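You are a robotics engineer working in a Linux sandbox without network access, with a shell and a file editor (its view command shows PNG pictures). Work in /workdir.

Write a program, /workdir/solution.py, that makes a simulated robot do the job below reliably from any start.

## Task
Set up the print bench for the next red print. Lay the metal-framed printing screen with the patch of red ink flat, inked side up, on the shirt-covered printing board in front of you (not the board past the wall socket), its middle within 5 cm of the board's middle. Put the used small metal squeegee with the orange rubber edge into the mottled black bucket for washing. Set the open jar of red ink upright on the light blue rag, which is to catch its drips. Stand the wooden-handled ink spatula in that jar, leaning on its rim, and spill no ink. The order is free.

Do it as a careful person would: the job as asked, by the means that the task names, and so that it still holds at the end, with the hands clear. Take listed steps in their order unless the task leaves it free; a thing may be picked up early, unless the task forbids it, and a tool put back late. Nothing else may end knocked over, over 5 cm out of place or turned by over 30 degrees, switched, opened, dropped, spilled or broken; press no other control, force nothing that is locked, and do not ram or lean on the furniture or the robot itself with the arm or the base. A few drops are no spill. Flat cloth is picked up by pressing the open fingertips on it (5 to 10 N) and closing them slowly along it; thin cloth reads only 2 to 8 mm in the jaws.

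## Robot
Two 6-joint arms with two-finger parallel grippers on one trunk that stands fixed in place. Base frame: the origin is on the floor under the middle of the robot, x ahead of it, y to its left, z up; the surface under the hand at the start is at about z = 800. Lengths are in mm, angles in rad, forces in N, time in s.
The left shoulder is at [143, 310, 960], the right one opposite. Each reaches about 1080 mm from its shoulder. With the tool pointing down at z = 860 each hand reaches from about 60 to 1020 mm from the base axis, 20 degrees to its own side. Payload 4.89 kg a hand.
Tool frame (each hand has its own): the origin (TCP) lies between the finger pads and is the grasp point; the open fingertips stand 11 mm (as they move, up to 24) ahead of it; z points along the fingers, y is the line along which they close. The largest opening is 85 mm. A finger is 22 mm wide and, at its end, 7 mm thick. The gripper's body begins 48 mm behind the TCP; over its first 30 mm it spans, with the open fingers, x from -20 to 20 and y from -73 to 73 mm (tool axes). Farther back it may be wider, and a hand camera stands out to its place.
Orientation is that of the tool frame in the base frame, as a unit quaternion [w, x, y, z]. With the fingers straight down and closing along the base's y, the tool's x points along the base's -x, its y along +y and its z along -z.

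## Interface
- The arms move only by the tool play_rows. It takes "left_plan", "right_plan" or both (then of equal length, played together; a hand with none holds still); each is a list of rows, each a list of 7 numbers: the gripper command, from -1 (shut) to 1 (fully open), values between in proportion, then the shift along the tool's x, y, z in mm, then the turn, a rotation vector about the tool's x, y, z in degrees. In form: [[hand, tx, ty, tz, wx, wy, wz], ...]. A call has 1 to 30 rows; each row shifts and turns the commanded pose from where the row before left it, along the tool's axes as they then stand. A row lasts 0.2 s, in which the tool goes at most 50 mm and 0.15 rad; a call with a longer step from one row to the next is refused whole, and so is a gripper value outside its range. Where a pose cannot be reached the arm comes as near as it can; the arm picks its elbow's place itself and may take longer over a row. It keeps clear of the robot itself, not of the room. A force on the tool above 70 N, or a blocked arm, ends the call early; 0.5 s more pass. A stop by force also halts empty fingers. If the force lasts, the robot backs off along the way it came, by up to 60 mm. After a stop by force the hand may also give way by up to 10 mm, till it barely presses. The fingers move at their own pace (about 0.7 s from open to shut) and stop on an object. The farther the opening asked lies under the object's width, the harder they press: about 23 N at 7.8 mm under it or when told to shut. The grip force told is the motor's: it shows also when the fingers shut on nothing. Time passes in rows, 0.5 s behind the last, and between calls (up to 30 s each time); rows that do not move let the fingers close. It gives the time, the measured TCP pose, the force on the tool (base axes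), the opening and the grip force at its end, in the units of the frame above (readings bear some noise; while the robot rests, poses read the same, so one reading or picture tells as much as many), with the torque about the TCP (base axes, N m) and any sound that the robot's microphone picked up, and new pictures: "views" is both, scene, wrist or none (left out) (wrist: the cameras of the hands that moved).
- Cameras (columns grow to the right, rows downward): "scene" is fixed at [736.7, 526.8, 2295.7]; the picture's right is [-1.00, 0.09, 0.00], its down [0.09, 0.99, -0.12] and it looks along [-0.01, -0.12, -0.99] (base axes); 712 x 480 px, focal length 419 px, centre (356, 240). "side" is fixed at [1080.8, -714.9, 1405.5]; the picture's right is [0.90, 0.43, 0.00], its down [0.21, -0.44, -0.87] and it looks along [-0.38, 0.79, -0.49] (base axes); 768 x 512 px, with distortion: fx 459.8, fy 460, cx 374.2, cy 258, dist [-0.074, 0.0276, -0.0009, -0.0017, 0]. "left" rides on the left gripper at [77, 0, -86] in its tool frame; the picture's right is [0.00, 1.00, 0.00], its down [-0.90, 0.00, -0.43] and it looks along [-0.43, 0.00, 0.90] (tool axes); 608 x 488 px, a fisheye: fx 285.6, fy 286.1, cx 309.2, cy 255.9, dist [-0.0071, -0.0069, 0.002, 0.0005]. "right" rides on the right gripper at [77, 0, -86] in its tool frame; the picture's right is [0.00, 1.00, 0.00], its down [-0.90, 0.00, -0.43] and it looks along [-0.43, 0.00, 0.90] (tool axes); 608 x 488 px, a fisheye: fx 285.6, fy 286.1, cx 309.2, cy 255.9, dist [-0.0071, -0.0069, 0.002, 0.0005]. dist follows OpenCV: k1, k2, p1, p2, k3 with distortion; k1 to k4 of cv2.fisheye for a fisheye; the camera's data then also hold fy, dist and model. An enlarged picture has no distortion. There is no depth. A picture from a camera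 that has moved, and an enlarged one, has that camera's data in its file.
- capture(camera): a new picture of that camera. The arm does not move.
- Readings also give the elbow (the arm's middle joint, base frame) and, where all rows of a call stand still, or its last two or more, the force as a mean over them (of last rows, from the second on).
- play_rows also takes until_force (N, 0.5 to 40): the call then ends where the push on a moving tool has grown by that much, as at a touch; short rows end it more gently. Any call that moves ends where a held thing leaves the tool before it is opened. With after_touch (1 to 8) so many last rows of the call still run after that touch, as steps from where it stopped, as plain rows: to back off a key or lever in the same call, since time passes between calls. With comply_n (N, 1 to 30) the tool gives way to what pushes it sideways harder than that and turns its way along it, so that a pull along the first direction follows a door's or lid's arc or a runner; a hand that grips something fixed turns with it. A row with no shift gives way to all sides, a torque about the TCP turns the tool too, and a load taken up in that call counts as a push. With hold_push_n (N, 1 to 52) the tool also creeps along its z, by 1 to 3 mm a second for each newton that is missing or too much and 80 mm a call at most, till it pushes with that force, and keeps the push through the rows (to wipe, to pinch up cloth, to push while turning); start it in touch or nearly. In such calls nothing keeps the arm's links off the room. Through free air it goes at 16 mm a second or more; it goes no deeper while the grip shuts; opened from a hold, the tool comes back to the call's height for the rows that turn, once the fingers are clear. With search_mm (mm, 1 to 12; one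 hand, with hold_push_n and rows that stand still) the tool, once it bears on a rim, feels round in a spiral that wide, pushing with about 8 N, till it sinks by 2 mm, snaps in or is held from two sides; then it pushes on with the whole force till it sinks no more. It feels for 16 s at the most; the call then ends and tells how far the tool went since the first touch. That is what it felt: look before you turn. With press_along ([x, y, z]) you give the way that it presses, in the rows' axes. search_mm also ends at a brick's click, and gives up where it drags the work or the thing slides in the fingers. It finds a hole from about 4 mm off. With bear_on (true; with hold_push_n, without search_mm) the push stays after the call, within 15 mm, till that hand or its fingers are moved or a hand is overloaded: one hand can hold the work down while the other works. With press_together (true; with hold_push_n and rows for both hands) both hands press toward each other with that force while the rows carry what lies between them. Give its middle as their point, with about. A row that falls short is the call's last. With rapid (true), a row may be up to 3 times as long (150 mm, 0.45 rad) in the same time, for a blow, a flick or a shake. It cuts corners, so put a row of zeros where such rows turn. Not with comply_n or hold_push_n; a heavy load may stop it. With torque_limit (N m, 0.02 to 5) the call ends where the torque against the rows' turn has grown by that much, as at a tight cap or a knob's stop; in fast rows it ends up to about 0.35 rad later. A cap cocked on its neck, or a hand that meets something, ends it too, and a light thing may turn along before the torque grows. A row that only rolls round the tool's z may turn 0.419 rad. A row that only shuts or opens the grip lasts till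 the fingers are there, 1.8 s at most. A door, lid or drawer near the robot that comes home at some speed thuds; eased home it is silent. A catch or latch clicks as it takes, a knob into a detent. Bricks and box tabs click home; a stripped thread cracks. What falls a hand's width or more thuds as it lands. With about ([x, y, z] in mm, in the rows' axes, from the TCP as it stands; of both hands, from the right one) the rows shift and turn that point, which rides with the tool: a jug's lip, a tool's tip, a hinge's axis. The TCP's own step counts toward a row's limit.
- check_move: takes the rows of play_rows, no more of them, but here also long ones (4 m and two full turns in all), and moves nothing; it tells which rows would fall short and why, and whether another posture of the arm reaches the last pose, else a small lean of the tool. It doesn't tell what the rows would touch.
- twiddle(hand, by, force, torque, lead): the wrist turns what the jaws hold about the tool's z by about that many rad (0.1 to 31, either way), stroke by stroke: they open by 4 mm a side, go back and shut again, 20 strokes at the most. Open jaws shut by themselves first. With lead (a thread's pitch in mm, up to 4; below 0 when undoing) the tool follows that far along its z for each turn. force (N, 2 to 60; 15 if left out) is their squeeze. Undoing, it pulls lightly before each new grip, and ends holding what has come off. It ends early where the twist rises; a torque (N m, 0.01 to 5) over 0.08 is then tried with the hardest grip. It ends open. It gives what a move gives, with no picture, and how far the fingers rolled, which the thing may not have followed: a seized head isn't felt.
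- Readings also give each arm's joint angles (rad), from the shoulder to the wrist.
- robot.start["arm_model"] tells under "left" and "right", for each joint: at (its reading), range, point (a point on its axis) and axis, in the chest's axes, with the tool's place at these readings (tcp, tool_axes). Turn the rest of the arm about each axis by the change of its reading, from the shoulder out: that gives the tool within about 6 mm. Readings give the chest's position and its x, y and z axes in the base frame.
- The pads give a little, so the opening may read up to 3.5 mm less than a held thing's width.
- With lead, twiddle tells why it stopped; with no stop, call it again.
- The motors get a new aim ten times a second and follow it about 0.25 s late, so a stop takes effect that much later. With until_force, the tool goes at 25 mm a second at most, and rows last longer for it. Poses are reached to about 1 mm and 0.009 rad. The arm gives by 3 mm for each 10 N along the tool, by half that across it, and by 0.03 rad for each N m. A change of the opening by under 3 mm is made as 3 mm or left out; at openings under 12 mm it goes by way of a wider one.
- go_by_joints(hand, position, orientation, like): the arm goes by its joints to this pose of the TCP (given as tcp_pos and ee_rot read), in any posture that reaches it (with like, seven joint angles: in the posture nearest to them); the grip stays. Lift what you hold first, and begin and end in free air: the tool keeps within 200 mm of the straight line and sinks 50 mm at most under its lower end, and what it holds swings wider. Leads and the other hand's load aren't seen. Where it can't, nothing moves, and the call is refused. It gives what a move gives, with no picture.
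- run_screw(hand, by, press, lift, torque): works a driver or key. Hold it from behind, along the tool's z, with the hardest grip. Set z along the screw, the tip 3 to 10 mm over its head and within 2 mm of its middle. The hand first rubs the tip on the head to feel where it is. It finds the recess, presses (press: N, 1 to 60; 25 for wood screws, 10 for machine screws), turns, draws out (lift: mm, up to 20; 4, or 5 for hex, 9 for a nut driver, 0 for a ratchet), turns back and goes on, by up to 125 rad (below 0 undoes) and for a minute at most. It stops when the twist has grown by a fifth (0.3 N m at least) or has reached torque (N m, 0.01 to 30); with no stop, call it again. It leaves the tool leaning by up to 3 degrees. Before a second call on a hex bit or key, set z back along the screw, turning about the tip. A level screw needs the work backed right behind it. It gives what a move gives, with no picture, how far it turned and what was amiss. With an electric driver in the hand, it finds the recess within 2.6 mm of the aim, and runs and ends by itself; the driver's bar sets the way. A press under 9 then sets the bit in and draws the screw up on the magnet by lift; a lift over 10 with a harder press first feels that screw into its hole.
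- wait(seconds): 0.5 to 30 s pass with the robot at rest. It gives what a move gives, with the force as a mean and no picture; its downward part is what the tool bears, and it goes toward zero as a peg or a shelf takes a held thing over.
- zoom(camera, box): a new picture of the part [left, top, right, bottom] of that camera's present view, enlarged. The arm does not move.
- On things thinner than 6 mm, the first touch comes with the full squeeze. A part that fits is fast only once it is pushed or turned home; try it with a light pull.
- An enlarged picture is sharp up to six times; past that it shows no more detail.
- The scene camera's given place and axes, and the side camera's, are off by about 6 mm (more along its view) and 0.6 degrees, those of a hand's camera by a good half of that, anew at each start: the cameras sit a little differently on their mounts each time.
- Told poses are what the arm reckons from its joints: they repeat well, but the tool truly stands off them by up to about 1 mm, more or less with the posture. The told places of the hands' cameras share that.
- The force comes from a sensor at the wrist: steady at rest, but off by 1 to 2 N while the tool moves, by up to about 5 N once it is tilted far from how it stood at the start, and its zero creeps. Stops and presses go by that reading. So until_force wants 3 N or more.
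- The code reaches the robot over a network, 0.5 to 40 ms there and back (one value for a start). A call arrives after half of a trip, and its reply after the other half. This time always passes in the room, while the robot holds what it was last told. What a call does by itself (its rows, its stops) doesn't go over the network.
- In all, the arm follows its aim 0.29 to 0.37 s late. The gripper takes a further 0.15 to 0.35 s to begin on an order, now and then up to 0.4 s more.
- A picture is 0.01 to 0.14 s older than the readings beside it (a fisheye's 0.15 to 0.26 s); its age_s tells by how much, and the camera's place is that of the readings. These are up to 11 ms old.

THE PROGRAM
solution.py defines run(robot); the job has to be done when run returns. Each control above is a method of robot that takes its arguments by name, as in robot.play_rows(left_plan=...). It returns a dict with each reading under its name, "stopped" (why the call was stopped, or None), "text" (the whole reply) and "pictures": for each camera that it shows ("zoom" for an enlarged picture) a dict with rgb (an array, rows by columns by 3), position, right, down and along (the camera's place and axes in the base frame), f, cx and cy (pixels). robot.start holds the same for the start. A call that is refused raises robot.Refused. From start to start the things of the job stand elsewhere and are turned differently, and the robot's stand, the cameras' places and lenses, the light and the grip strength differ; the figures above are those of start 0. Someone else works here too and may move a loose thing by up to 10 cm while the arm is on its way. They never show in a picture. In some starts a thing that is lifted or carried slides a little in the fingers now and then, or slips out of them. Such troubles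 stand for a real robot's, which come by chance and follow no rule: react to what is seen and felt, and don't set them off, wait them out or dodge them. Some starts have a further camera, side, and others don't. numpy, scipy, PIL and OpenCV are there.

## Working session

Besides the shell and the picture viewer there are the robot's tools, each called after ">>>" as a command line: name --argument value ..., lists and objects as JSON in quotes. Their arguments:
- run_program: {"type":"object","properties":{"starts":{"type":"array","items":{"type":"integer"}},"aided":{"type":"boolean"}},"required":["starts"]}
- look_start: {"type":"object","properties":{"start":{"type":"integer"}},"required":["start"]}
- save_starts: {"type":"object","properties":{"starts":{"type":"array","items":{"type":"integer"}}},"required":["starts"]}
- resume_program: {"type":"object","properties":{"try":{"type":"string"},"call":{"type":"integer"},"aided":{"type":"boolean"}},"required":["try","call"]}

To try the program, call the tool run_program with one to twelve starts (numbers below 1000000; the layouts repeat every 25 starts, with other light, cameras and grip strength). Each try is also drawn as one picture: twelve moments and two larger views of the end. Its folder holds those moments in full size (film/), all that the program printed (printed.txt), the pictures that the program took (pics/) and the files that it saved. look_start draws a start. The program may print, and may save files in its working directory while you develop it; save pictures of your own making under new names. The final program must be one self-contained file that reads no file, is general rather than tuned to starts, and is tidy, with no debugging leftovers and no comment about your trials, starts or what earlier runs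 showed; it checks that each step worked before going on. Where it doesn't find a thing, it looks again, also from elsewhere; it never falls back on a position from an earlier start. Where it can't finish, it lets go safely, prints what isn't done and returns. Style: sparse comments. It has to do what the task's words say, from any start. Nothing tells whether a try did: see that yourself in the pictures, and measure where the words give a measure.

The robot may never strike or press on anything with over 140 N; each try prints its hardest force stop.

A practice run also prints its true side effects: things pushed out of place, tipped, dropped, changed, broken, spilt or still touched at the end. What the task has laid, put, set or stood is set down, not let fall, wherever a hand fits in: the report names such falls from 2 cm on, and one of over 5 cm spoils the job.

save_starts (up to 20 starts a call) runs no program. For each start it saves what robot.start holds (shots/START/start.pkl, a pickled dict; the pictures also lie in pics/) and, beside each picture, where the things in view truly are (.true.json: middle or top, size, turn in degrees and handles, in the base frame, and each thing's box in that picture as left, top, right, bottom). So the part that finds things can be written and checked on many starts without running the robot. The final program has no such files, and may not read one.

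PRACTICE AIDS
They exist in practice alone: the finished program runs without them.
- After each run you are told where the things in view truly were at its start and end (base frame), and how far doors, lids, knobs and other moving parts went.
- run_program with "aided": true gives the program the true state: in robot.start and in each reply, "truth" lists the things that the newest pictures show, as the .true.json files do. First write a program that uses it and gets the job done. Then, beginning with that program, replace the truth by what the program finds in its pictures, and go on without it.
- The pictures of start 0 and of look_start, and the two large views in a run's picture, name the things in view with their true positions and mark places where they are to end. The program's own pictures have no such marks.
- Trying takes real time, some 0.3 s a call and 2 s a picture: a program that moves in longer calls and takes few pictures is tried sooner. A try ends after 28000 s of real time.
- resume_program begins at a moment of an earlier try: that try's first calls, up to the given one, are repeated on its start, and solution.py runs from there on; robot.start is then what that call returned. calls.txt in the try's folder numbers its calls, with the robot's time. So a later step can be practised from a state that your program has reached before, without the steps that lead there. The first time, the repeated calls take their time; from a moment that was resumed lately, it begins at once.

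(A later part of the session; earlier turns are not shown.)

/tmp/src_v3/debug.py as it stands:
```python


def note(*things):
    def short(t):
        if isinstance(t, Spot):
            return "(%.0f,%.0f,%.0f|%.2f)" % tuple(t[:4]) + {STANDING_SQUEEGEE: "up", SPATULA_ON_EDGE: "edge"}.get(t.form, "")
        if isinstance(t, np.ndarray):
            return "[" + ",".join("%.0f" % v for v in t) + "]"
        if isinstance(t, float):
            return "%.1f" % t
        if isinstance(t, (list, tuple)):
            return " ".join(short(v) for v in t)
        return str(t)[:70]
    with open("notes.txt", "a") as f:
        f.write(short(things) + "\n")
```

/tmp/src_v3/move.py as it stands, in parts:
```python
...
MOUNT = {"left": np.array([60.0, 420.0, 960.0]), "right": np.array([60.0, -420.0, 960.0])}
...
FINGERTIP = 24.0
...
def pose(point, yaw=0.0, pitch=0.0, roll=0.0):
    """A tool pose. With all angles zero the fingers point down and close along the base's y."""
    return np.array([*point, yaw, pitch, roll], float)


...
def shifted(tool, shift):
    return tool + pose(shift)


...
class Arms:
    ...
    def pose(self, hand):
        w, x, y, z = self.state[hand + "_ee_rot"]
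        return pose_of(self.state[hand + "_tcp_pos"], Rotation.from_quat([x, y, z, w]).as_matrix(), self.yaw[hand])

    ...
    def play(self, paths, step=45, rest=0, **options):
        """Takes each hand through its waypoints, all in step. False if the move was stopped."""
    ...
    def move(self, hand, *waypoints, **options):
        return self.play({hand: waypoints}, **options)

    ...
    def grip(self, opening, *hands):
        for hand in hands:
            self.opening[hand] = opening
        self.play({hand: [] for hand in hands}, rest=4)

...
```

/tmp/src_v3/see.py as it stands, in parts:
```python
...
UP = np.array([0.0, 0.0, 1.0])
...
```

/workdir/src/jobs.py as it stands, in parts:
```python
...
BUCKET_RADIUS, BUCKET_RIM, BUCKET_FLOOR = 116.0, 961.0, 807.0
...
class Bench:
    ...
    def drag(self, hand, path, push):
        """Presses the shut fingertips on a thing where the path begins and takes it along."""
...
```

>>> run_program --starts '[115,114,120,123]'

```text
start 115: the program ran to its end; ended at 275 s after 142 calls; force stops 0; side effects: none; picture: runs/037_start115/film.png
truly, at the start (base frame, mm): inking screen middle [881.0, 630.0, 827.0], turned -90.0 degrees; left platen top [878.0, -10.0, 812.0], turned -90.0 degrees; small squeegee middle [434.0, 704.0, 810.0], turned -150.0 degrees; small bucket middle [347.0, 310.0, 880.0], turned -177.0 degrees; red ink jar middle [446.0, -130.0, 843.0], turned 57.0 degrees; wiping rag middle [400.0, 61.0, 802.0], its own corners [[295.0, 148.0, 800.0], [310.0, -43.0, 800.0], [501.0, -24.0, 800.0], [485.0, 165.0, 800.0]], 96% lying open; ink spatula middle [313.0, -250.0, 808.0], turned 0.0 degrees; red jar top [446.0, -130.0, 804.0], turned 57.0 degrees
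truly, at the end (base frame, mm): inking screen middle [867.0, -6.0, 829.0], turned -90.0 degrees; left platen top [878.0, -10.0, 812.0], turned -90.0 degrees; small squeegee middle [376.0, 303.0, 859.0], turned -14.0 degrees; small bucket middle [380.0, 296.0, 880.0], turned -176.0 degrees; red ink jar middle [405.0, 55.0, 843.0], turned 48.0 degrees; wiping rag middle [400.0, 61.0, 801.0], its own corners [[294.0, 150.0, 800.0], [309.0, -44.0, 800.0], [502.0, -25.0, 800.0], [487.0, 168.0, 800.0]], 99% lying open; ink spatula middle [405.0, 24.0, 878.0], turned 91.0 degrees; red jar top [405.0, 55.0, 805.0], turned 48.0 degrees
The bench is set up.

start 114: the program ran to its end; ended at 240 s after 124 calls; force stops 0; side effects: black bucket was pushed out of place; picture: runs/037_start114/film.png
truly, at the start (base frame, mm): inking screen middle [881.0, 530.0, 827.0], turned -90.0 degrees; left platen top [878.0, -110.0, 812.0], turned -90.0 degrees; small squeegee middle [439.0, 718.0, 810.0], turned 175.0 degrees; small bucket middle [367.0, 287.0, 880.0], turned -176.0 degrees; red ink jar middle [388.0, -223.0, 843.0], turned 83.0 degrees; wiping rag middle [400.0, -39.0, 802.0], its own corners [[295.0, 48.0, 800.0], [310.0, -143.0, 800.0], [501.0, -124.0, 800.0], [485.0, 65.0, 800.0]], 96% lying open; ink spatula middle [313.0, -350.0, 808.0], turned 0.0 degrees; red jar top [388.0, -223.0, 804.0], turned 83.0 degrees
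truly, at the end (base frame, mm): inking screen middle [868.0, -112.0, 829.0], turned -90.0 degrees; left platen top [878.0, -110.0, 812.0], turned -90.0 degrees; small squeegee middle [398.0, 342.0, 859.0], turned -24.0 degrees; small bucket middle [394.0, 346.0, 880.0], turned -176.0 degrees; red ink jar middle [398.0, -41.0, 843.0], turned 83.0 degrees; wiping rag middle [400.0, -38.0, 801.0], its own corners [[294.0, 51.0, 800.0], [309.0, -144.0, 800.0], [502.0, -125.0, 800.0], [487.0, 68.0, 800.0]], 99% lying open; ink spatula middle [397.0, -72.0, 878.0], turned 90.0 degrees; red jar top [398.0, -41.0, 805.0], turned 83.0 degrees
The bench is set up.

start 120: the program ran to its end; ended at 233 s after 112 calls; force stops 0; side effects: none; picture: runs/037_start120/film.png
truly, at the start (base frame, mm): inking screen middle [881.0, 730.0, 827.0], turned -90.0 degrees; left platen top [878.0, 90.0, 812.0], turned -90.0 degrees; small squeegee middle [391.0, 708.0, 810.0], turned 57.0 degrees; small bucket middle [415.0, 432.0, 880.0], turned 90.0 degrees; red ink jar middle [316.0, -22.0, 843.0], turned 101.0 degrees; wiping rag middle [400.0, 161.0, 802.0], its own corners [[295.0, 248.0, 800.0], [310.0, 57.0, 800.0], [501.0, 76.0, 800.0], [485.0, 265.0, 800.0]], 96% lying open; ink spatula middle [313.0, -150.0, 808.0], turned 0.0 degrees; red jar top [316.0, -22.0, 804.0], turned 101.0 degrees
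truly, at the end (base frame, mm): inking screen middle [866.0, 83.0, 829.0], turned -90.0 degrees; left platen top [878.0, 90.0, 812.0], turned -90.0 degrees; small squeegee middle [420.0, 422.0, 859.0], turned -55.0 degrees; small bucket middle [415.0, 432.0, 880.0], turned 90.0 degrees; red ink jar middle [395.0, 161.0, 843.0], turned 104.0 degrees; wiping rag middle [400.0, 161.0, 801.0], its own corners [[294.0, 250.0, 800.0], [309.0, 56.0, 800.0], [502.0, 75.0, 800.0], [487.0, 268.0, 800.0]], 98% lying open; ink spatula middle [395.0, 130.0, 877.0], turned 90.0 degrees; red jar top [395.0, 161.0, 805.0], turned 104.0 degrees
The bench is set up.

start 123: the program ran to its end; ended at 232 s after 113 calls; force stops 1, the hardest at 70 N; side effects: left shirt was pushed out of place; picture: runs/037_start123/film.png
truly, at the start (base frame, mm): inking screen middle [981.0, 730.0, 827.0], turned -90.0 degrees; left platen top [978.0, 90.0, 812.0], turned -90.0 degrees; small squeegee middle [491.0, 828.0, 810.0], turned -27.0 degrees; small bucket middle [518.0, 423.0, 880.0], turned -174.0 degrees; red ink jar middle [449.0, -40.0, 843.0], turned -75.0 degrees; wiping rag middle [500.0, 161.0, 802.0], its own corners [[395.0, 248.0, 800.0], [410.0, 57.0, 800.0], [601.0, 76.0, 800.0], [585.0, 265.0, 800.0]], 96% lying open; ink spatula middle [413.0, -150.0, 808.0], turned 0.0 degrees; red jar top [449.0, -40.0, 804.0], turned -75.0 degrees
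truly, at the end (base frame, mm): inking screen middle [970.0, 90.0, 829.0], turned -90.0 degrees; left platen top [978.0, 90.0, 812.0], turned -90.0 degrees; small squeegee middle [518.0, 413.0, 859.0], turned -4.0 degrees; small bucket middle [518.0, 423.0, 880.0], turned -174.0 degrees; red ink jar middle [498.0, 158.0, 843.0], turned -75.0 degrees; wiping rag middle [500.0, 161.0, 801.0], its own corners [[394.0, 250.0, 800.0], [409.0, 56.0, 800.0], [602.0, 75.0, 800.0], [587.0, 268.0, 800.0]], 99% lying open; ink spatula middle [500.0, 127.0, 878.0], turned 91.0 degrees; red jar top [498.0, 158.0, 805.0], turned -75.0 degrees
The bench is set up.
```

```bash
cd /workdir; r=$(ls runs | tail -1 | cut -c1-3); for d in runs/${r}_*; do echo == $d; grep -n -i -E 'bucket|last|rubber|TROUBLE|MISS' $d/notes.txt | head -14 | cut -c1-120; cat $d/printed.txt; done
```

```text
== runs/037_start114
2:SEE bucket (363,286,0|2.05)
3:rubber 0
4:last (358,349,0|1.20)
5:SEE bucket (354,350,0|1.98)
6:last (340,354,0|1.36)
7:last (331,367,0|1.20)
8:last (328,355,0|1.29)
10:MISS bucket (331,367,0|1.20) (389,345,0|2.46)
11:SEE bucket (390,346,0|2.23)
18:bucket (398,339,0|1.44) 16.0
20:SEE bucket (388,345,0|2.03)
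21:rubber 88
25:last (384,-224,0|1.89)
42:last (313,-349,-1|1.37)
The bench is set up.
== runs/037_start115
2:SEE bucket (350,316,0|1.92)
3:rubber 0
4:last (336,318,0|1.24)
5:last (299,318,0|1.09)
6:MISS bucket (299,318,0|1.09) (349,315,0|2.28)
7:SEE bucket (336,323,0|1.68)
8:last (334,308,0|1.19)
9:last (327,316,0|1.20)
11:SEE bucket (382,301,0|2.20)
26:bucket (361,280,0|1.36) 16.0
27:bucket (376,296,0|1.43) 16.0
29:SEE bucket (383,301,0|1.99)
30:rubber 66
34:last (447,-132,0|1.68)
The bench is set up.
== runs/037_start120
2:SEE bucket (417,427,0|2.10)
3:rubber 0
14:bucket (419,433,0|1.79) 16.0
16:SEE bucket (415,427,0|2.14)
17:rubber 72
21:last (314,-22,0|1.88)
38:last (315,-150,0|1.40)
The bench is set up.
== runs/037_start123
2:SEE bucket (515,424,0|2.22)
3:rubber 0
14:bucket (516,418,0|1.99) 16.0
16:SEE bucket (513,423,0|2.28)
17:rubber 63
21:last (448,-44,0|1.93)
41:last (415,-152,-0|1.39)
The bench is set up.
```

```bash
cd /workdir; echo 123; sed -n '17,45p' runs/037_start123/notes.txt | cut -c1-200; echo; echo 114; head -14 runs/037_start114/notes.txt | cut -c1-160; head -30 runs/037_start114/calls.txt; cat runs/037_start123/calls.txt | sed -n '55,100p' | tr '\n' ';'
```

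```text
123
rubber 63
SEE rag (499,159,5|2.67)
jar on rag (459,119,0|-0.00)
SEE jar (450,-42,0|2.15)
last (448,-44,0|1.93)
STOP right [499,104,883,0,0,-6] 2.8 (right hand): the force on the tool changed by as much as was asked; t
SEE rag (500,159,4|2.49)
jar on rag (498,155,0|2.22)
SEE screen (969,734,1|1.91)
screen? (969,734,1|1.91) (974,729,0|1.67) (973,730,0|1.54)
bars [939,104,848,-0,-31,0] 30.0
SEE screen (961,316,-0|1.87)
skew 70 781.0
screen? (961,316,-0|1.87) (966,313,0|1.99) (967,311,0|1.49)
STOP left [1025,301,858,0,-30,1] 30.0 right [882,-120,867,-0,-30,-0] 30.0 right hand): the force on the tool changed by as much as was asked; th
STOP left [1024,301,856,1,-30,1] 30.0 right [882,-120,868,-0,-30,0] 30.0 right hand): the force on the tool changed by as much as was asked; th
STOP left [1024,301,856,0,-31,1] 30.0 right [881,-120,868,-0,-31,-0] 30.0 right hand): the force on the tool passed its limit at 70 N (the readi
bars [1024,301,856,0,-31,1] 30.0 [881,-120,868,-0,-31,-0] 30.0
SEE screen (961,93,0|1.92)
SEE jar (498,155,0|2.22)
leaning (501,160,-135|0.49)
SEE rag (500,159,4|2.49)
jar on rag (498,155,0|2.22)
SEE spatula (413,-152,0|1.56)
last (415,-152,-0|1.39)
jar (498,155,0|2.22) (496,153,0|1.90) 22.0 [358,-152,826,-0,0,0] 90
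STOP right [498,94,942,90,43,0] 22.0 right hand): the force on the tool changed by as much as was asked; th
dipped [0,1,-9,0,-0,0] 22.0
SEE jar (498,156,0|2.00)

114
SEE printing board (872,-111,1|1.40)
SEE bucket (363,286,0|2.05)
rubber 0
last (358,349,0|1.20)
SEE bucket (354,350,0|1.98)
last (340,354,0|1.36)
last (331,367,0|1.20)
last (328,355,0|1.29)
STOP left [361,366,828,-0,0,-0] 0.0 (left hand): the force on the tool changed by as much as was asked; th
MISS bucket (331,367,0|1.20) (389,345,0|2.46)
SEE bucket (390,346,0|2.23)
SEE squeegee (436,712,176|1.58)
corner (251,794,0|3.19)
drag [436,708,842,88,0,0] [272,698,842,92,0,0] 32.3
1 1.9 s play_rows
2 4.5 s play_rows
3 4.5 s capture
4 8.7 s play_rows
5 8.7 s capture
6 12.3 s play_rows
7 12.3 s capture
8 15.6 s play_rows
9 15.6 s capture
10 17.9 s play_rows
11 17.9 s capture
12 20.2 s play_rows
13 20.2 s capture
14 21.5 s play_rows
15 21.5 s capture
16 22.8 s play_rows
17 22.8 s capture
18 29.2 s play_rows
19 30.0 s play_rows
20 30.8 s play_rows
21 33.6 s play_rows
22 34.8 s play_rows
23 36.4 s play_rows
24 37.6 s play_rows
25 40.3 s play_rows
26 40.3 s capture
27 42.2 s play_rows
28 42.2 s capture
29 48.6 s play_rows
30 48.6 s capture
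55 112.5 s capture;56 116.5 s play_rows;57 119.8 s play_rows;58 119.8 s capture;59 119.8 s capture;60 123.2 s play_rows;61 123.2 s capture;62 125.5 s play_rows;63 127.7 s play_rows;64 129.1 s play_rows;65 133.2 s play_rows;66 134.5 s play_rows;67 135.8 s play_rows;68 136.9 s play_rows;69 138.0 s play_rows;70 141.2 s play_rows;71 142.4 s play_rows;72 143.5 s play_rows;73 146.4 s play_rows;74 146.4 s capture;75 146.6 s capture;76 150.5 s play_rows;77 155.8 s play_rows;78 155.8 s capture;79 158.1 s play_rows;80 160.2 s play_rows;81 161.8 s play_rows;82 164.9 s play_rows;83 166.4 s play_rows;84 167.9 s play_rows;85 169.4 s play_rows;86 171.9 s play_rows;87 173.2 s play_rows;88 174.6 s play_rows;89 175.7 s play_rows;90 179.6 s play_rows;91 183.1 s play_rows;92 183.1 s capture;93 187.5 s play_rows;94 191.8 s play_rows;95 191.8 s capture;96 193.1 s play_rows;97 193.1 s capture;98 200.2 s play_rows;99 200.2 s capture;100 204.0 s play_rows;
```

View /workdir/runs/037_start123/film.png

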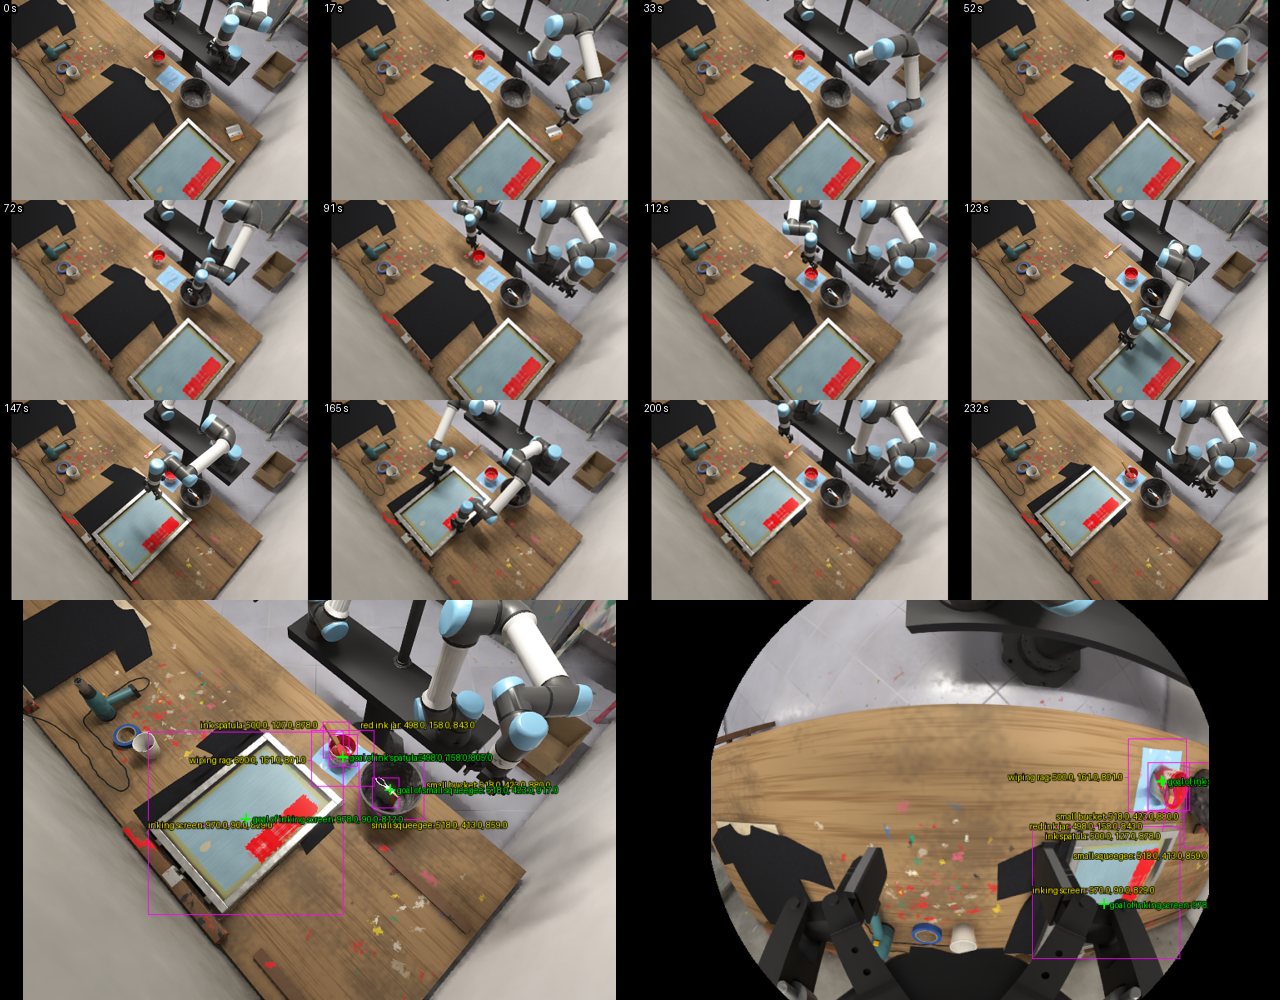

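```bash
cd /workdir; ls runs/037_start123/pics | grep png | tr '\n' ' '; ls runs/037_start123/film; cat dev/mont.py
```

```text
000_left.png 000_right.png 000_scene.png 000_side.png 003_scene.png 005_left.png 008_left.png 011_left.png 021_left.png 031_left.png 041_left.png 050_left.png 054_right.png 056_right.png 059_right.png 072_right.png 076_left.png 077_scene.png 079_scene.png 094_left.png 095_scene.png 099_scene.png 115_left.png 119_right.png 121_right.png 124_right.png 126_right.png 132_right.png 139_right.png 00_0s.png
01_17s.png
02_33s.png
03_52s.png
04_72s.png
05_91s.png
06_112s.png
07_123s.png
08_147s.png
09_165s.png
10_200s.png
11_232s.png
import sys,cv2,numpy as np
def mont(ims,cols,scale=1.0,labels=None):
    h=max(i.shape[0] for i in ims);w=max(i.shape[1] for i in ims)
    rows=(len(ims)+cols-1)//cols
    M=np.zeros((rows*h,cols*w,3),np.uint8)
    for k,i in enumerate(ims):
        if i.ndim==2: i=cv2.cvtColor(i,cv2.COLOR_GRAY2BGR)
        i=i.copy()
        if labels: cv2.putText(i,str(labels[k]),(4,18),0,0.6,(0,255,255),2)
        M[(k//cols)*h:(k//cols)*h+i.shape[0],(k%cols)*w:(k%cols)*w+i.shape[1]]=i
    if scale!=1: M=cv2.resize(M,None,fx=scale,fy=scale,interpolation=cv2.INTER_AREA if scale<1 else cv2.INTER_CUBIC)
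    return M
if __name__=='__main__':
    out,cols,scale=sys.argv[1],int(sys.argv[2]),float(sys.argv[3])
    fs=sys.argv[4:]
    cv2.imwrite(out,mont([cv2.imread(f) for f in fs],cols,scale,[f.replace('pics/','').replace('.png','')[-22:] for f in fs]))
```

```bash
cd /workdir/runs/037_start123; python ../../dev/mont.py /tmp/m.png 3 0.75 pics/077_scene.png pics/094_left.png pics/095_scene.png pics/099_scene.png film/09_165s.png pics/115_left.png
```

```text
(no output)
```

View /tmp/m.png

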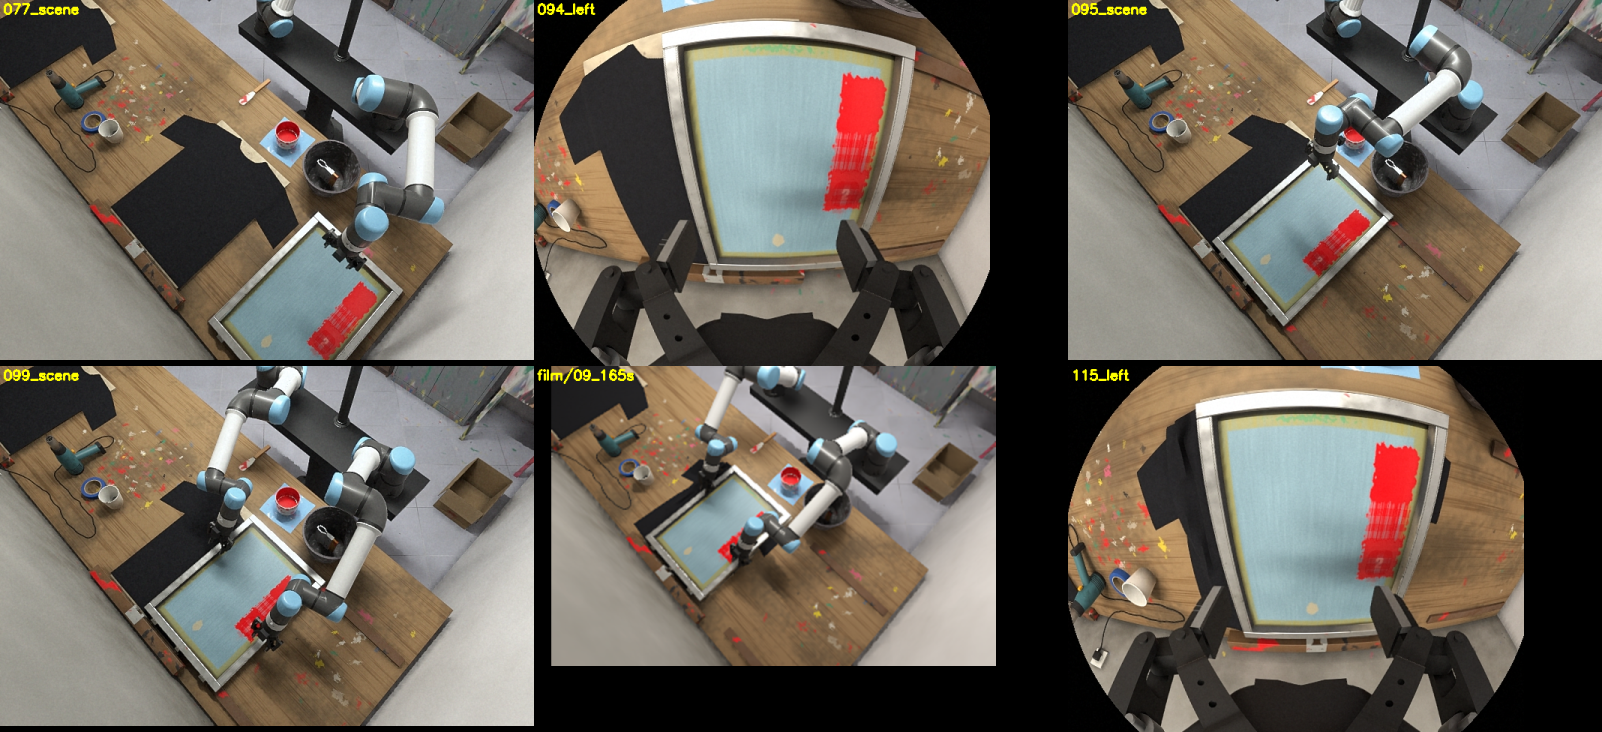

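```bash
cd /workdir; head -2 runs/037_start123/notes.txt; cat > dev/d7.py <<'E'

def run(robot):
    b = Bench(robot); arms = b.arms
    def tr(tag):
        s = arms.state
        r = robot.capture(camera="right")
        T = {t["name"]: t for t in r["truth"]}
        print(tag, [(arms.pose(h).round(1).tolist(), s[h + "_width"], np.round(s[h + "_wrist_force"], 1).tolist()) for h in MOUNT], s["stopped"], {k: T.get("inking screen", {}).get(k) for k in ("centre", "tilt")})
    for h in MOUNT: arms.opening[h] = 62.0
    tr("start")
    base = {h: shifted(arms.pose(h), -38 * UP) for h in MOUNT}
    arms.play({h: [base[h]] for h in MOUNT}, step=8, until_force=7); tr("down")
    arms.grip(0, *MOUNT); tr("grip")
    arms.play({h: [shifted(base[h], 23 * UP)] for h in MOUNT}, step=7); tr("lift")
    for k in (1, 2, 3):
        arms.play({h: [shifted(base[h], (0, -75 * k, 23))] for h in MOUNT}, step=22, rest=1); tr("carry")
E
cat src/see.py src/move.py src/jobs.py src/debug.py dev/d7.py > solution.py
```

```text
SEE printing board (974,90,0|1.32)
SEE bucket (515,424,0|2.22)
```

>>> resume_program --try "037_start123" --call 78 --aided true

```text
start 123: the program ran to its end; ended at 168 s after 13 calls; force stops 0; side effects: print screen is still touched; picture: runs/038_start123/film.png
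truly, at the start (base frame, mm): inking screen middle [981.0, 730.0, 827.0], turned -90.0 degrees; left platen top [978.0, 90.0, 812.0], turned -90.0 degrees; small squeegee middle [491.0, 828.0, 810.0], turned -27.0 degrees; small bucket middle [518.0, 423.0, 880.0], turned -174.0 degrees; red ink jar middle [449.0, -40.0, 843.0], turned -75.0 degrees; wiping rag middle [500.0, 161.0, 802.0], its own corners [[395.0, 248.0, 800.0], [410.0, 57.0, 800.0], [601.0, 76.0, 800.0], [585.0, 265.0, 800.0]], 96% lying open; ink spatula middle [413.0, -150.0, 808.0], turned 0.0 degrees; red jar top [449.0, -40.0, 804.0], turned -75.0 degrees
truly, at the end (base frame, mm): inking screen middle [972.0, 91.0, 835.0], turned -89.0 degrees; left platen top [978.0, 90.0, 812.0], turned -90.0 degrees; small squeegee middle [518.0, 413.0, 859.0], turned -4.0 degrees; small bucket middle [518.0, 423.0, 880.0], turned -174.0 degrees; red ink jar middle [498.0, 157.0, 843.0], turned -75.0 degrees; wiping rag middle [500.0, 161.0, 801.0], its own corners [[394.0, 250.0, 800.0], [409.0, 56.0, 800.0], [602.0, 75.0, 800.0], [587.0, 268.0, 800.0]], 98% lying open; ink spatula middle [413.0, -150.0, 808.0], turned 0.0 degrees; red jar top [498.0, 157.0, 805.0], turned -75.0 degrees; black shirt middle [957.0, 89.0, 811.0], its own corners [[1291.0, -150.0, 813.0], [1291.0, 330.0, 813.0], [754.0, 480.0, 801.0], [754.0, -301.0, 801.0]], 100% lying open; clean cup middle [1070.0, -430.0, 843.0], turned -90.0 degrees
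start [([1025.4, 526.9, 880.5, -0.3, -29.7, -0.1], 62.4, [0.2, -0.5, -2.0]), ([884.0, 105.9, 879.1, 0.3, -29.7, 0.1], 62.4, [1.6, 1.1, 0.6])] None {'centre': [971.0, 314.0, 828.0], 'tilt': 0}
down [([1025.1, 527.0, 842.6, -0.3, -29.7, -0.1], 62.4, [-0.3, 0.5, -1.5]), ([884.0, 106.2, 840.3, 0.3, -29.7, 0.1], 62.4, [0.9, 0.5, 0.4])] None {'centre': [971.0, 314.0, 829.0], 'tilt': 0}
grip [([1024.8, 525.1, 843.0, -0.2, -29.7, 0.1], 30.0, [-0.4, -3.1, -1.9]), ([883.6, 106.1, 842.9, 0.1, -30.0, -0.1], 30.0, [1.7, 1.2, 3.7])] None {'centre': [971.0, 315.0, 829.0], 'tilt': 0}
lift [([1025.7, 526.6, 860.3, -0.3, -29.4, -0.2], 30.0, [-1.2, -3.9, -8.1]), ([884.6, 107.4, 858.3, 0.0, -29.8, -0.3], 30.0, [2.6, 4.7, -4.0])] None {'centre': [972.0, 317.0, 845.0], 'tilt': 0}
carry [([1024.9, 452.1, 865.7, -0.6, -29.7, -1.3], 30.0, [-2.1, -5.0, -9.8]), ([883.7, 31.9, 866.2, 0.6, -29.3, 0.5], 30.0, [2.3, 6.1, 1.0])] None {'centre': [973.0, 242.0, 841.0], 'tilt': 2}
carry [([1025.3, 376.5, 866.4, -0.2, -29.7, -0.4], 30.4, [-1.1, -4.4, -9.4]), ([883.3, -44.0, 865.0, 0.5, -29.5, 0.1], 30.0, [2.0, 6.3, 0.7])] None {'centre': [973.0, 166.0, 839.0], 'tilt': 2}
carry [([1025.5, 301.8, 868.5, 0.1, -29.8, 0.7], 30.4, [-0.5, -3.6, -8.3]), ([883.7, -119.4, 863.5, 0.3, -29.8, -0.0], 30.0, [2.0, 5.3, 0.7])] None {'centre': [972.0, 91.0, 835.0], 'tilt': 2}
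```

```bash
cd /workdir; grep -h -H '^bars' runs/0[12]*/notes.txt runs/03*/notes.txt 2>/dev/null | sed 's#runs/##; s#/notes.txt:bars##' | awk '{ if (NF>3) {split($2,a,","); split($4,b,","); printf "%s two %s %s | ", $1, a[3], b[3]} else {split($2,a,","); printf "%s one %s | ", $1, a[3]} }' | fold -w 220 | tail -40
cat > dev/d8.py <<'E'

def run(robot):
    b = Bench(robot); arms = b.arms
    def tr(tag):
        r = robot.capture(camera="left")
        t = {t["name"]: t for t in r["truth"]}.get("small bucket", {})
        print(tag, arms.pose("left").round(0), t.get("centre"), t.get("tilt"), np.round(arms.state["left_wrist_force"],1))
    tr("start")
    arms.opening["left"] = 0.0
    for z in (1100, 1060, 1030, 1020, 1006):
        arms.move("left", pose((393, 286, z))); tr("moved")
        robot.wait(seconds=1); tr("waited")
    arms.move("left", pose((393, 286, 1200))); tr("up")
E
cat src/see.py src/move.py src/jobs.py src/debug.py dev/d8.py > solution.py
```

```text
015_start50 one 845 | 015_start50 two 844 845 | 015_start51 one 849 | 015_start51 two 844 844 | 015_start53 one 848 | 015_start53 two 845 844 | 015_start57 one 849 | 015_start57 two 845 845 | 015_start64 one 848 | 015_st
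art64 two 845 845 | 015_start72 one 849 | 015_start72 two 846 845 | 022_start52 one 844 | 022_start52 two 844 844 | 022_start54 one 849 | 022_start54 two 845 844 | 022_start55 one 848 | 022_start55 two 845 844 | 022_star
t56 one 848 | 022_start56 two 845 844 | 022_start58 one 843 | 022_start58 two 848 860 | 022_start59 one 844 | 022_start59 two 845 845 | 022_start60 one 865 | 022_start60 one 848 | 022_start60 two 844 844 | 022_start61 on
e 848 | 022_start61 two 870 846 | 022_start62 one 845 | 022_start62 two 845 844 | 022_start63 one 848 | 022_start63 two 868 847 | 022_start63 two 845 844 | 023_start58 one 849 | 023_start58 two 846 847 | 023_start60 one 
851 | 023_start60 two 845 845 | 023_start63 one 848 | 023_start63 two 845 845 | 023_start64 one 849 | 023_start64 two 848 846 | 023_start65 one 843 | 023_start65 two 845 845 | 023_start66 one 848 | 023_start66 two 845 84
8 | 024_start16 one 849 | 024_start16 two 845 845 | 024_start17 one 849 | 024_start17 two 845 845 | 024_start18 one 864 | 024_start18 one 848 | 024_start18 two 846 845 | 024_start20 one 849 | 024_start20 two 848 848 | 02
4_start21 one 849 | 024_start21 two 846 846 | 024_start23 one 844 | 024_start23 two 845 845 | 024_start24 one 850 | 024_start24 two 845 845 | 024_start9 one 865 | 024_start9 one 848 | 024_start9 two 850 847 | 027_start14
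 one 849 | 027_start14 two 844 845 | 027_start17 one 849 | 027_start17 two 844 844 | 027_start20 one 856 | 027_start20 two 844 844 | 027_start21 one 849 | 027_start21 two 845 845 | 027_start23 one 846 | 027_start23 two 8
45 845 | 027_start24 one 857 | 027_start24 two 846 844 | 027_start4 one 848 | 027_start4 two 845 845 | 027_start7 one 848 | 027_start7 two 845 844 | 028_start17 one 848 | 028_start17 two 845 845 | 037_start114 one 849 | 
037_start114 two 846 847 | 037_start115 one 849 | 037_start115 two 845 844 | 037_start120 one 848 | 037_start120 two 845 845 | 037_start123 one 848 | 037_start123 two 856 868 | 
```

>>> resume_program --try "037_start114" --call 7 --aided true

```text
start 114: the program ran to its end; ended at 27 s after 23 calls; force stops 0; side effects: none; picture: runs/039_start114/film.png
truly, at the start (base frame, mm): inking screen middle [881.0, 530.0, 827.0], turned -90.0 degrees; left platen top [878.0, -110.0, 812.0], turned -90.0 degrees; small squeegee middle [439.0, 718.0, 810.0], turned 175.0 degrees; small bucket middle [367.0, 287.0, 880.0], turned -176.0 degrees; red ink jar middle [388.0, -223.0, 843.0], turned 83.0 degrees; wiping rag middle [400.0, -39.0, 802.0], its own corners [[295.0, 48.0, 800.0], [310.0, -143.0, 800.0], [501.0, -124.0, 800.0], [485.0, 65.0, 800.0]], 96% lying open; ink spatula middle [313.0, -350.0, 808.0], turned 0.0 degrees; red jar top [388.0, -223.0, 804.0], turned 83.0 degrees
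truly, at the end (base frame, mm): inking screen middle [881.0, 530.0, 827.0], turned -90.0 degrees; left platen top [878.0, -110.0, 812.0], turned -90.0 degrees; small squeegee middle [439.0, 718.0, 810.0], turned 175.0 degrees; small bucket middle [357.0, 351.0, 880.0], turned -176.0 degrees; red ink jar middle [388.0, -223.0, 843.0], turned 83.0 degrees; wiping rag middle [400.0, -39.0, 802.0], its own corners [[295.0, 48.0, 800.0], [310.0, -143.0, 800.0], [501.0, -124.0, 800.0], [485.0, 65.0, 800.0]], 96% lying open; ink spatula middle [313.0, -350.0, 808.0], turned 0.0 degrees; red jar top [388.0, -223.0, 804.0], turned 83.0 degrees
start [ 449.  282. 1189.   -0.    0.   -0.] [367.0, 287.0, 880.0] 0 [-0.2  0.2 -0.2]
moved [ 393.  285. 1100.    0.    0.    0.] [367.0, 287.0, 880.0] 0 [ 0.8  0.2 -0.4]
waited [ 393.  285. 1100.    0.    0.    0.] [367.0, 287.0, 880.0] 0 [ 0.8  0.2 -0.4]
moved [ 393.  286. 1060.    0.   -0.    0.] [367.0, 287.0, 880.0] 0 [-0.1  0.4  0.2]
waited [ 393.  286. 1060.    0.   -0.    0.] [367.0, 287.0, 880.0] 0 [-0.1  0.4  0.2]
moved [ 393.  286. 1030.   -0.    0.   -0.] [367.0, 289.0, 880.0] 0 [ 0.4 -0.6  0.7]
waited [ 393.  286. 1030.   -0.    0.   -0.] [357.0, 351.0, 880.0] 0 [ 0.4 -0.6  0.7]
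moved [ 393.  286. 1020.    0.   -0.    0.] [357.0, 351.0, 880.0] 0 [0.1 0.4 0. ]
waited [ 393.  286. 1020.    0.   -0.    0.] [357.0, 351.0, 880.0] 0 [0.1 0.4 0. ]
moved [ 392.  286. 1006.    0.   -0.    0.] [357.0, 351.0, 880.0] 0 [-0.8  0.2  0.2]
waited [ 392.  286. 1006.    0.   -0.    0.] [357.0, 351.0, 880.0] 0 [-0.8  0.2  0.2]
up [ 394.  286. 1200.   -0.    0.    0.] [357.0, 351.0, 880.0] 0 [ 0.2 -0.1 -0.4]
```

```bash
cd /workdir; cat > dev/d9.py <<'E'

def run(robot):
    b = Bench(robot); arms = b.arms
    def tr(tag):
        r = robot.capture(camera="left")
        t = {t["name"]: t for t in r["truth"]}.get("small bucket", {})
        print(tag, arms.pose("left").round(0), t.get("centre"), t.get("tilt"))
        return np.array(t["centre"])
    arms.opening["left"] = 0.0
    arms.move("left", pose((393, 286, 1010))); robot.wait(seconds=2)
    for goal in GOALS:
        c = tr("at")
        start = pose((c[0] + 30, c[1], BUCKET_FLOOR + FINGERTIP))
        arms.move("left", pose((c[0] + 30, c[1], 1010)))
        b.drag("left", [start, shifted(start, (goal[0] - c[0], goal[1] - c[1], 0))], 11)
        arms.move("left", shifted(arms.pose("left"), 250 * UP))
    tr("end")
E
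(cat src/see.py src/move.py src/jobs.py src/debug.py dev/d9.py; echo 'GOALS = [(388, 280)]') > solution.py
```

```text
(no output)
```

>>> resume_program --try "037_start114" --call 7 --aided true

```text
start 114: the program ran to its end; ended at 29 s after 12 calls; force stops 0; side effects: none; picture: runs/040_start114/film.png
truly, at the start (base frame, mm): inking screen middle [881.0, 530.0, 827.0], turned -90.0 degrees; left platen top [878.0, -110.0, 812.0], turned -90.0 degrees; small squeegee middle [439.0, 718.0, 810.0], turned 175.0 degrees; small bucket middle [367.0, 287.0, 880.0], turned -176.0 degrees; red ink jar middle [388.0, -223.0, 843.0], turned 83.0 degrees; wiping rag middle [400.0, -39.0, 802.0], its own corners [[295.0, 48.0, 800.0], [310.0, -143.0, 800.0], [501.0, -124.0, 800.0], [485.0, 65.0, 800.0]], 96% lying open; ink spatula middle [313.0, -350.0, 808.0], turned 0.0 degrees; red jar top [388.0, -223.0, 804.0], turned 83.0 degrees
truly, at the end (base frame, mm): inking screen middle [881.0, 530.0, 827.0], turned -90.0 degrees; left platen top [878.0, -110.0, 812.0], turned -90.0 degrees; small squeegee middle [439.0, 718.0, 810.0], turned 175.0 degrees; small bucket middle [389.0, 282.0, 880.0], turned -176.0 degrees; red ink jar middle [388.0, -223.0, 843.0], turned 83.0 degrees; wiping rag middle [400.0, -39.0, 802.0], its own corners [[295.0, 48.0, 800.0], [310.0, -143.0, 800.0], [501.0, -124.0, 800.0], [485.0, 65.0, 800.0]], 96% lying open; ink spatula middle [313.0, -350.0, 808.0], turned 0.0 degrees; red jar top [388.0, -223.0, 804.0], turned 83.0 degrees
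at [ 393.  286. 1010.    0.    0.    0.] [357.0, 351.0, 880.0] 0
end [ 419.  282. 1118.    0.   -0.    0.] [389.0, 282.0, 880.0] 0
```

```bash
cd /workdir; (cat src/see.py src/move.py src/jobs.py src/debug.py dev/d9.py; echo 'GOALS = [(394, 346), (364, 345)]') > solution.py
```

```text
(no output)
```

>>> resume_program --try "037_start114" --call 7 --aided true

```text
start 114: the program ran to its end; ended at 41 s after 21 calls; force stops 0; side effects: none; picture: runs/041_start114/film.png
truly, at the start (base frame, mm): inking screen middle [881.0, 530.0, 827.0], turned -90.0 degrees; left platen top [878.0, -110.0, 812.0], turned -90.0 degrees; small squeegee middle [439.0, 718.0, 810.0], turned 175.0 degrees; small bucket middle [367.0, 287.0, 880.0], turned -176.0 degrees; red ink jar middle [388.0, -223.0, 843.0], turned 83.0 degrees; wiping rag middle [400.0, -39.0, 802.0], its own corners [[295.0, 48.0, 800.0], [310.0, -143.0, 800.0], [501.0, -124.0, 800.0], [485.0, 65.0, 800.0]], 96% lying open; ink spatula middle [313.0, -350.0, 808.0], turned 0.0 degrees; red jar top [388.0, -223.0, 804.0], turned 83.0 degrees
truly, at the end (base frame, mm): inking screen middle [881.0, 530.0, 827.0], turned -90.0 degrees; left platen top [878.0, -110.0, 812.0], turned -90.0 degrees; small squeegee middle [439.0, 718.0, 810.0], turned 175.0 degrees; small bucket middle [365.0, 345.0, 880.0], turned -176.0 degrees; red ink jar middle [388.0, -223.0, 843.0], turned 83.0 degrees; wiping rag middle [400.0, -39.0, 802.0], its own corners [[295.0, 48.0, 800.0], [310.0, -143.0, 800.0], [501.0, -124.0, 800.0], [485.0, 65.0, 800.0]], 96% lying open; ink spatula middle [313.0, -350.0, 808.0], turned 0.0 degrees; red jar top [388.0, -223.0, 804.0], turned 83.0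 degrees
at [ 393.  285. 1010.    0.    0.    0.] [357.0, 351.0, 880.0] 0
at [ 424.  347. 1119.    0.   -0.    0.] [394.0, 347.0, 880.0] 0
end [ 393.  345. 1118.   -0.    0.   -0.] [365.0, 345.0, 880.0] 0
```

```bash
cd /workdir; for s in 022_start58 022_start61 022_start63 022_start60 024_start18; do echo == $s; grep -n -B3 -A1 '^bars' runs/$s/notes.txt | cut -c1-190 | grep -v 'screen?' | head -14; done
```

```text
== 022_start58
31-SEE rag (499,211,4|0.80)
32-jar on rag (502,212,0|0.85)
33-SEE screen (976,776,-1|0.80)
34:bars [943,148,843,0,-31,-0] 30.1
35-SEE screen (965,353,0|0.76)
--
38-STOP left [1052,344,853,-0,-30,-0] 30.1 right [862,-77,862,-0,-30,-0] 30.1 right hand): the force on the tool changed by as much as was asked; th
39-STOP left [1052,344,850,-0,-30,-0] 30.1 right [862,-76,861,-0,-30,-0] 30.1 right hand): the force on the tool changed by as much as was asked; th
40-STOP left [1052,344,848,-0,-30,-0] 30.1 right [862,-77,860,-0,-31,-0] 30.1 right hand): the force on the tool changed by as much as was asked; th
41:bars [1052,344,848,-0,-30,-0] 30.1 [862,-77,860,-0,-31,-0] 30.1
42-SEE screen (961,127,-0|0.75)
== 022_start61
23-SEE rag (504,111,4|0.81)
24-jar on rag (504,108,0|0.99)
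25-SEE screen (970,679,0|0.72)
26:bars [940,51,848,0,-32,0] 30.0
27-SEE screen (960,260,1|0.72)
28-skew 35 778.7
29-STOP left [989,248,870,0,-30,-0] 0.0 right [918,-176,870,1,-30,2] 30.3 (left hand): the held thing left the tool; the commanded pose is now t
30:bars [989,248,870,0,-30,0] 0.0 [918,-176,846,0,-30,1] 30.0
31-SEE screen (959,32,-0|0.74)
== 022_start63
63-SEE rag (459,213,5|0.82)
64-jar on rag (462,215,0|1.00)
65-SEE screen (926,782,0|0.75)
66:bars [896,154,848,0,-31,0] 30.1
67-SEE screen (918,364,0|0.74)
68-skew 65 781.0
69-STOP left [976,470,866,-0,-30,-0] 0.0 right [847,51,866,1,-30,2] 30.8 left hand): the held thing left the tool; the commanded pose is now th
70:bars [976,470,868,0,-30,-0] 0.0 [847,50,847,1,-30,1] 30.1
71-SEE screen (915,262,1|0.73)
72-skew 0 772.2
73:bars [912,350,845,-0,-30,-0] 30.1 [912,-70,844,-0,-30,-0] 30.1
74-SEE screen (919,141,-0|0.76)
== 022_start60
75-jar on rag (496,161,0|0.90)
76-SEE screen (977,733,-1|0.75)
77-STOP left [952,397,865,1,-30,3] 0.0 left hand): the held thing left the tool; the commanded pose is now th
78:bars [952,397,865,1,-30,3] 0.0
79-SEE screen (975,653,-0|0.73)
80:bars [945,103,848,0,-31,-0] 30.1
81-SEE screen (969,315,0|0.74)
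82-skew 80 778.5
83:bars [1040,298,844,-0,-30,-0] 30.1 [880,-122,844,0,-30,0] 30.1
84-SEE screen (967,91,0|0.75)
== 024_start18
39-SEE screen (975,731,-0|1.88)
41-STOP left [949,368,864,1,-30,3] 0.0 left hand): the held thing left the tool; the commanded pose is now th
42:bars [949,368,864,1,-30,3] 0.0
43-MISS screen (970,578,0|0.00) (975,657,-1|1.83)
44-SEE screen (975,659,-1|1.88)
46:bars [944,97,848,0,-32,0] 30.0
47-SEE screen (965,306,-0|1.82)
48-skew 70 778.3
50:bars [1027,292,846,0,-30,-0] 30.0 [885,-128,845,0,-30,-0] 30.0
51-SEE screen (963,80,0|1.84)
```

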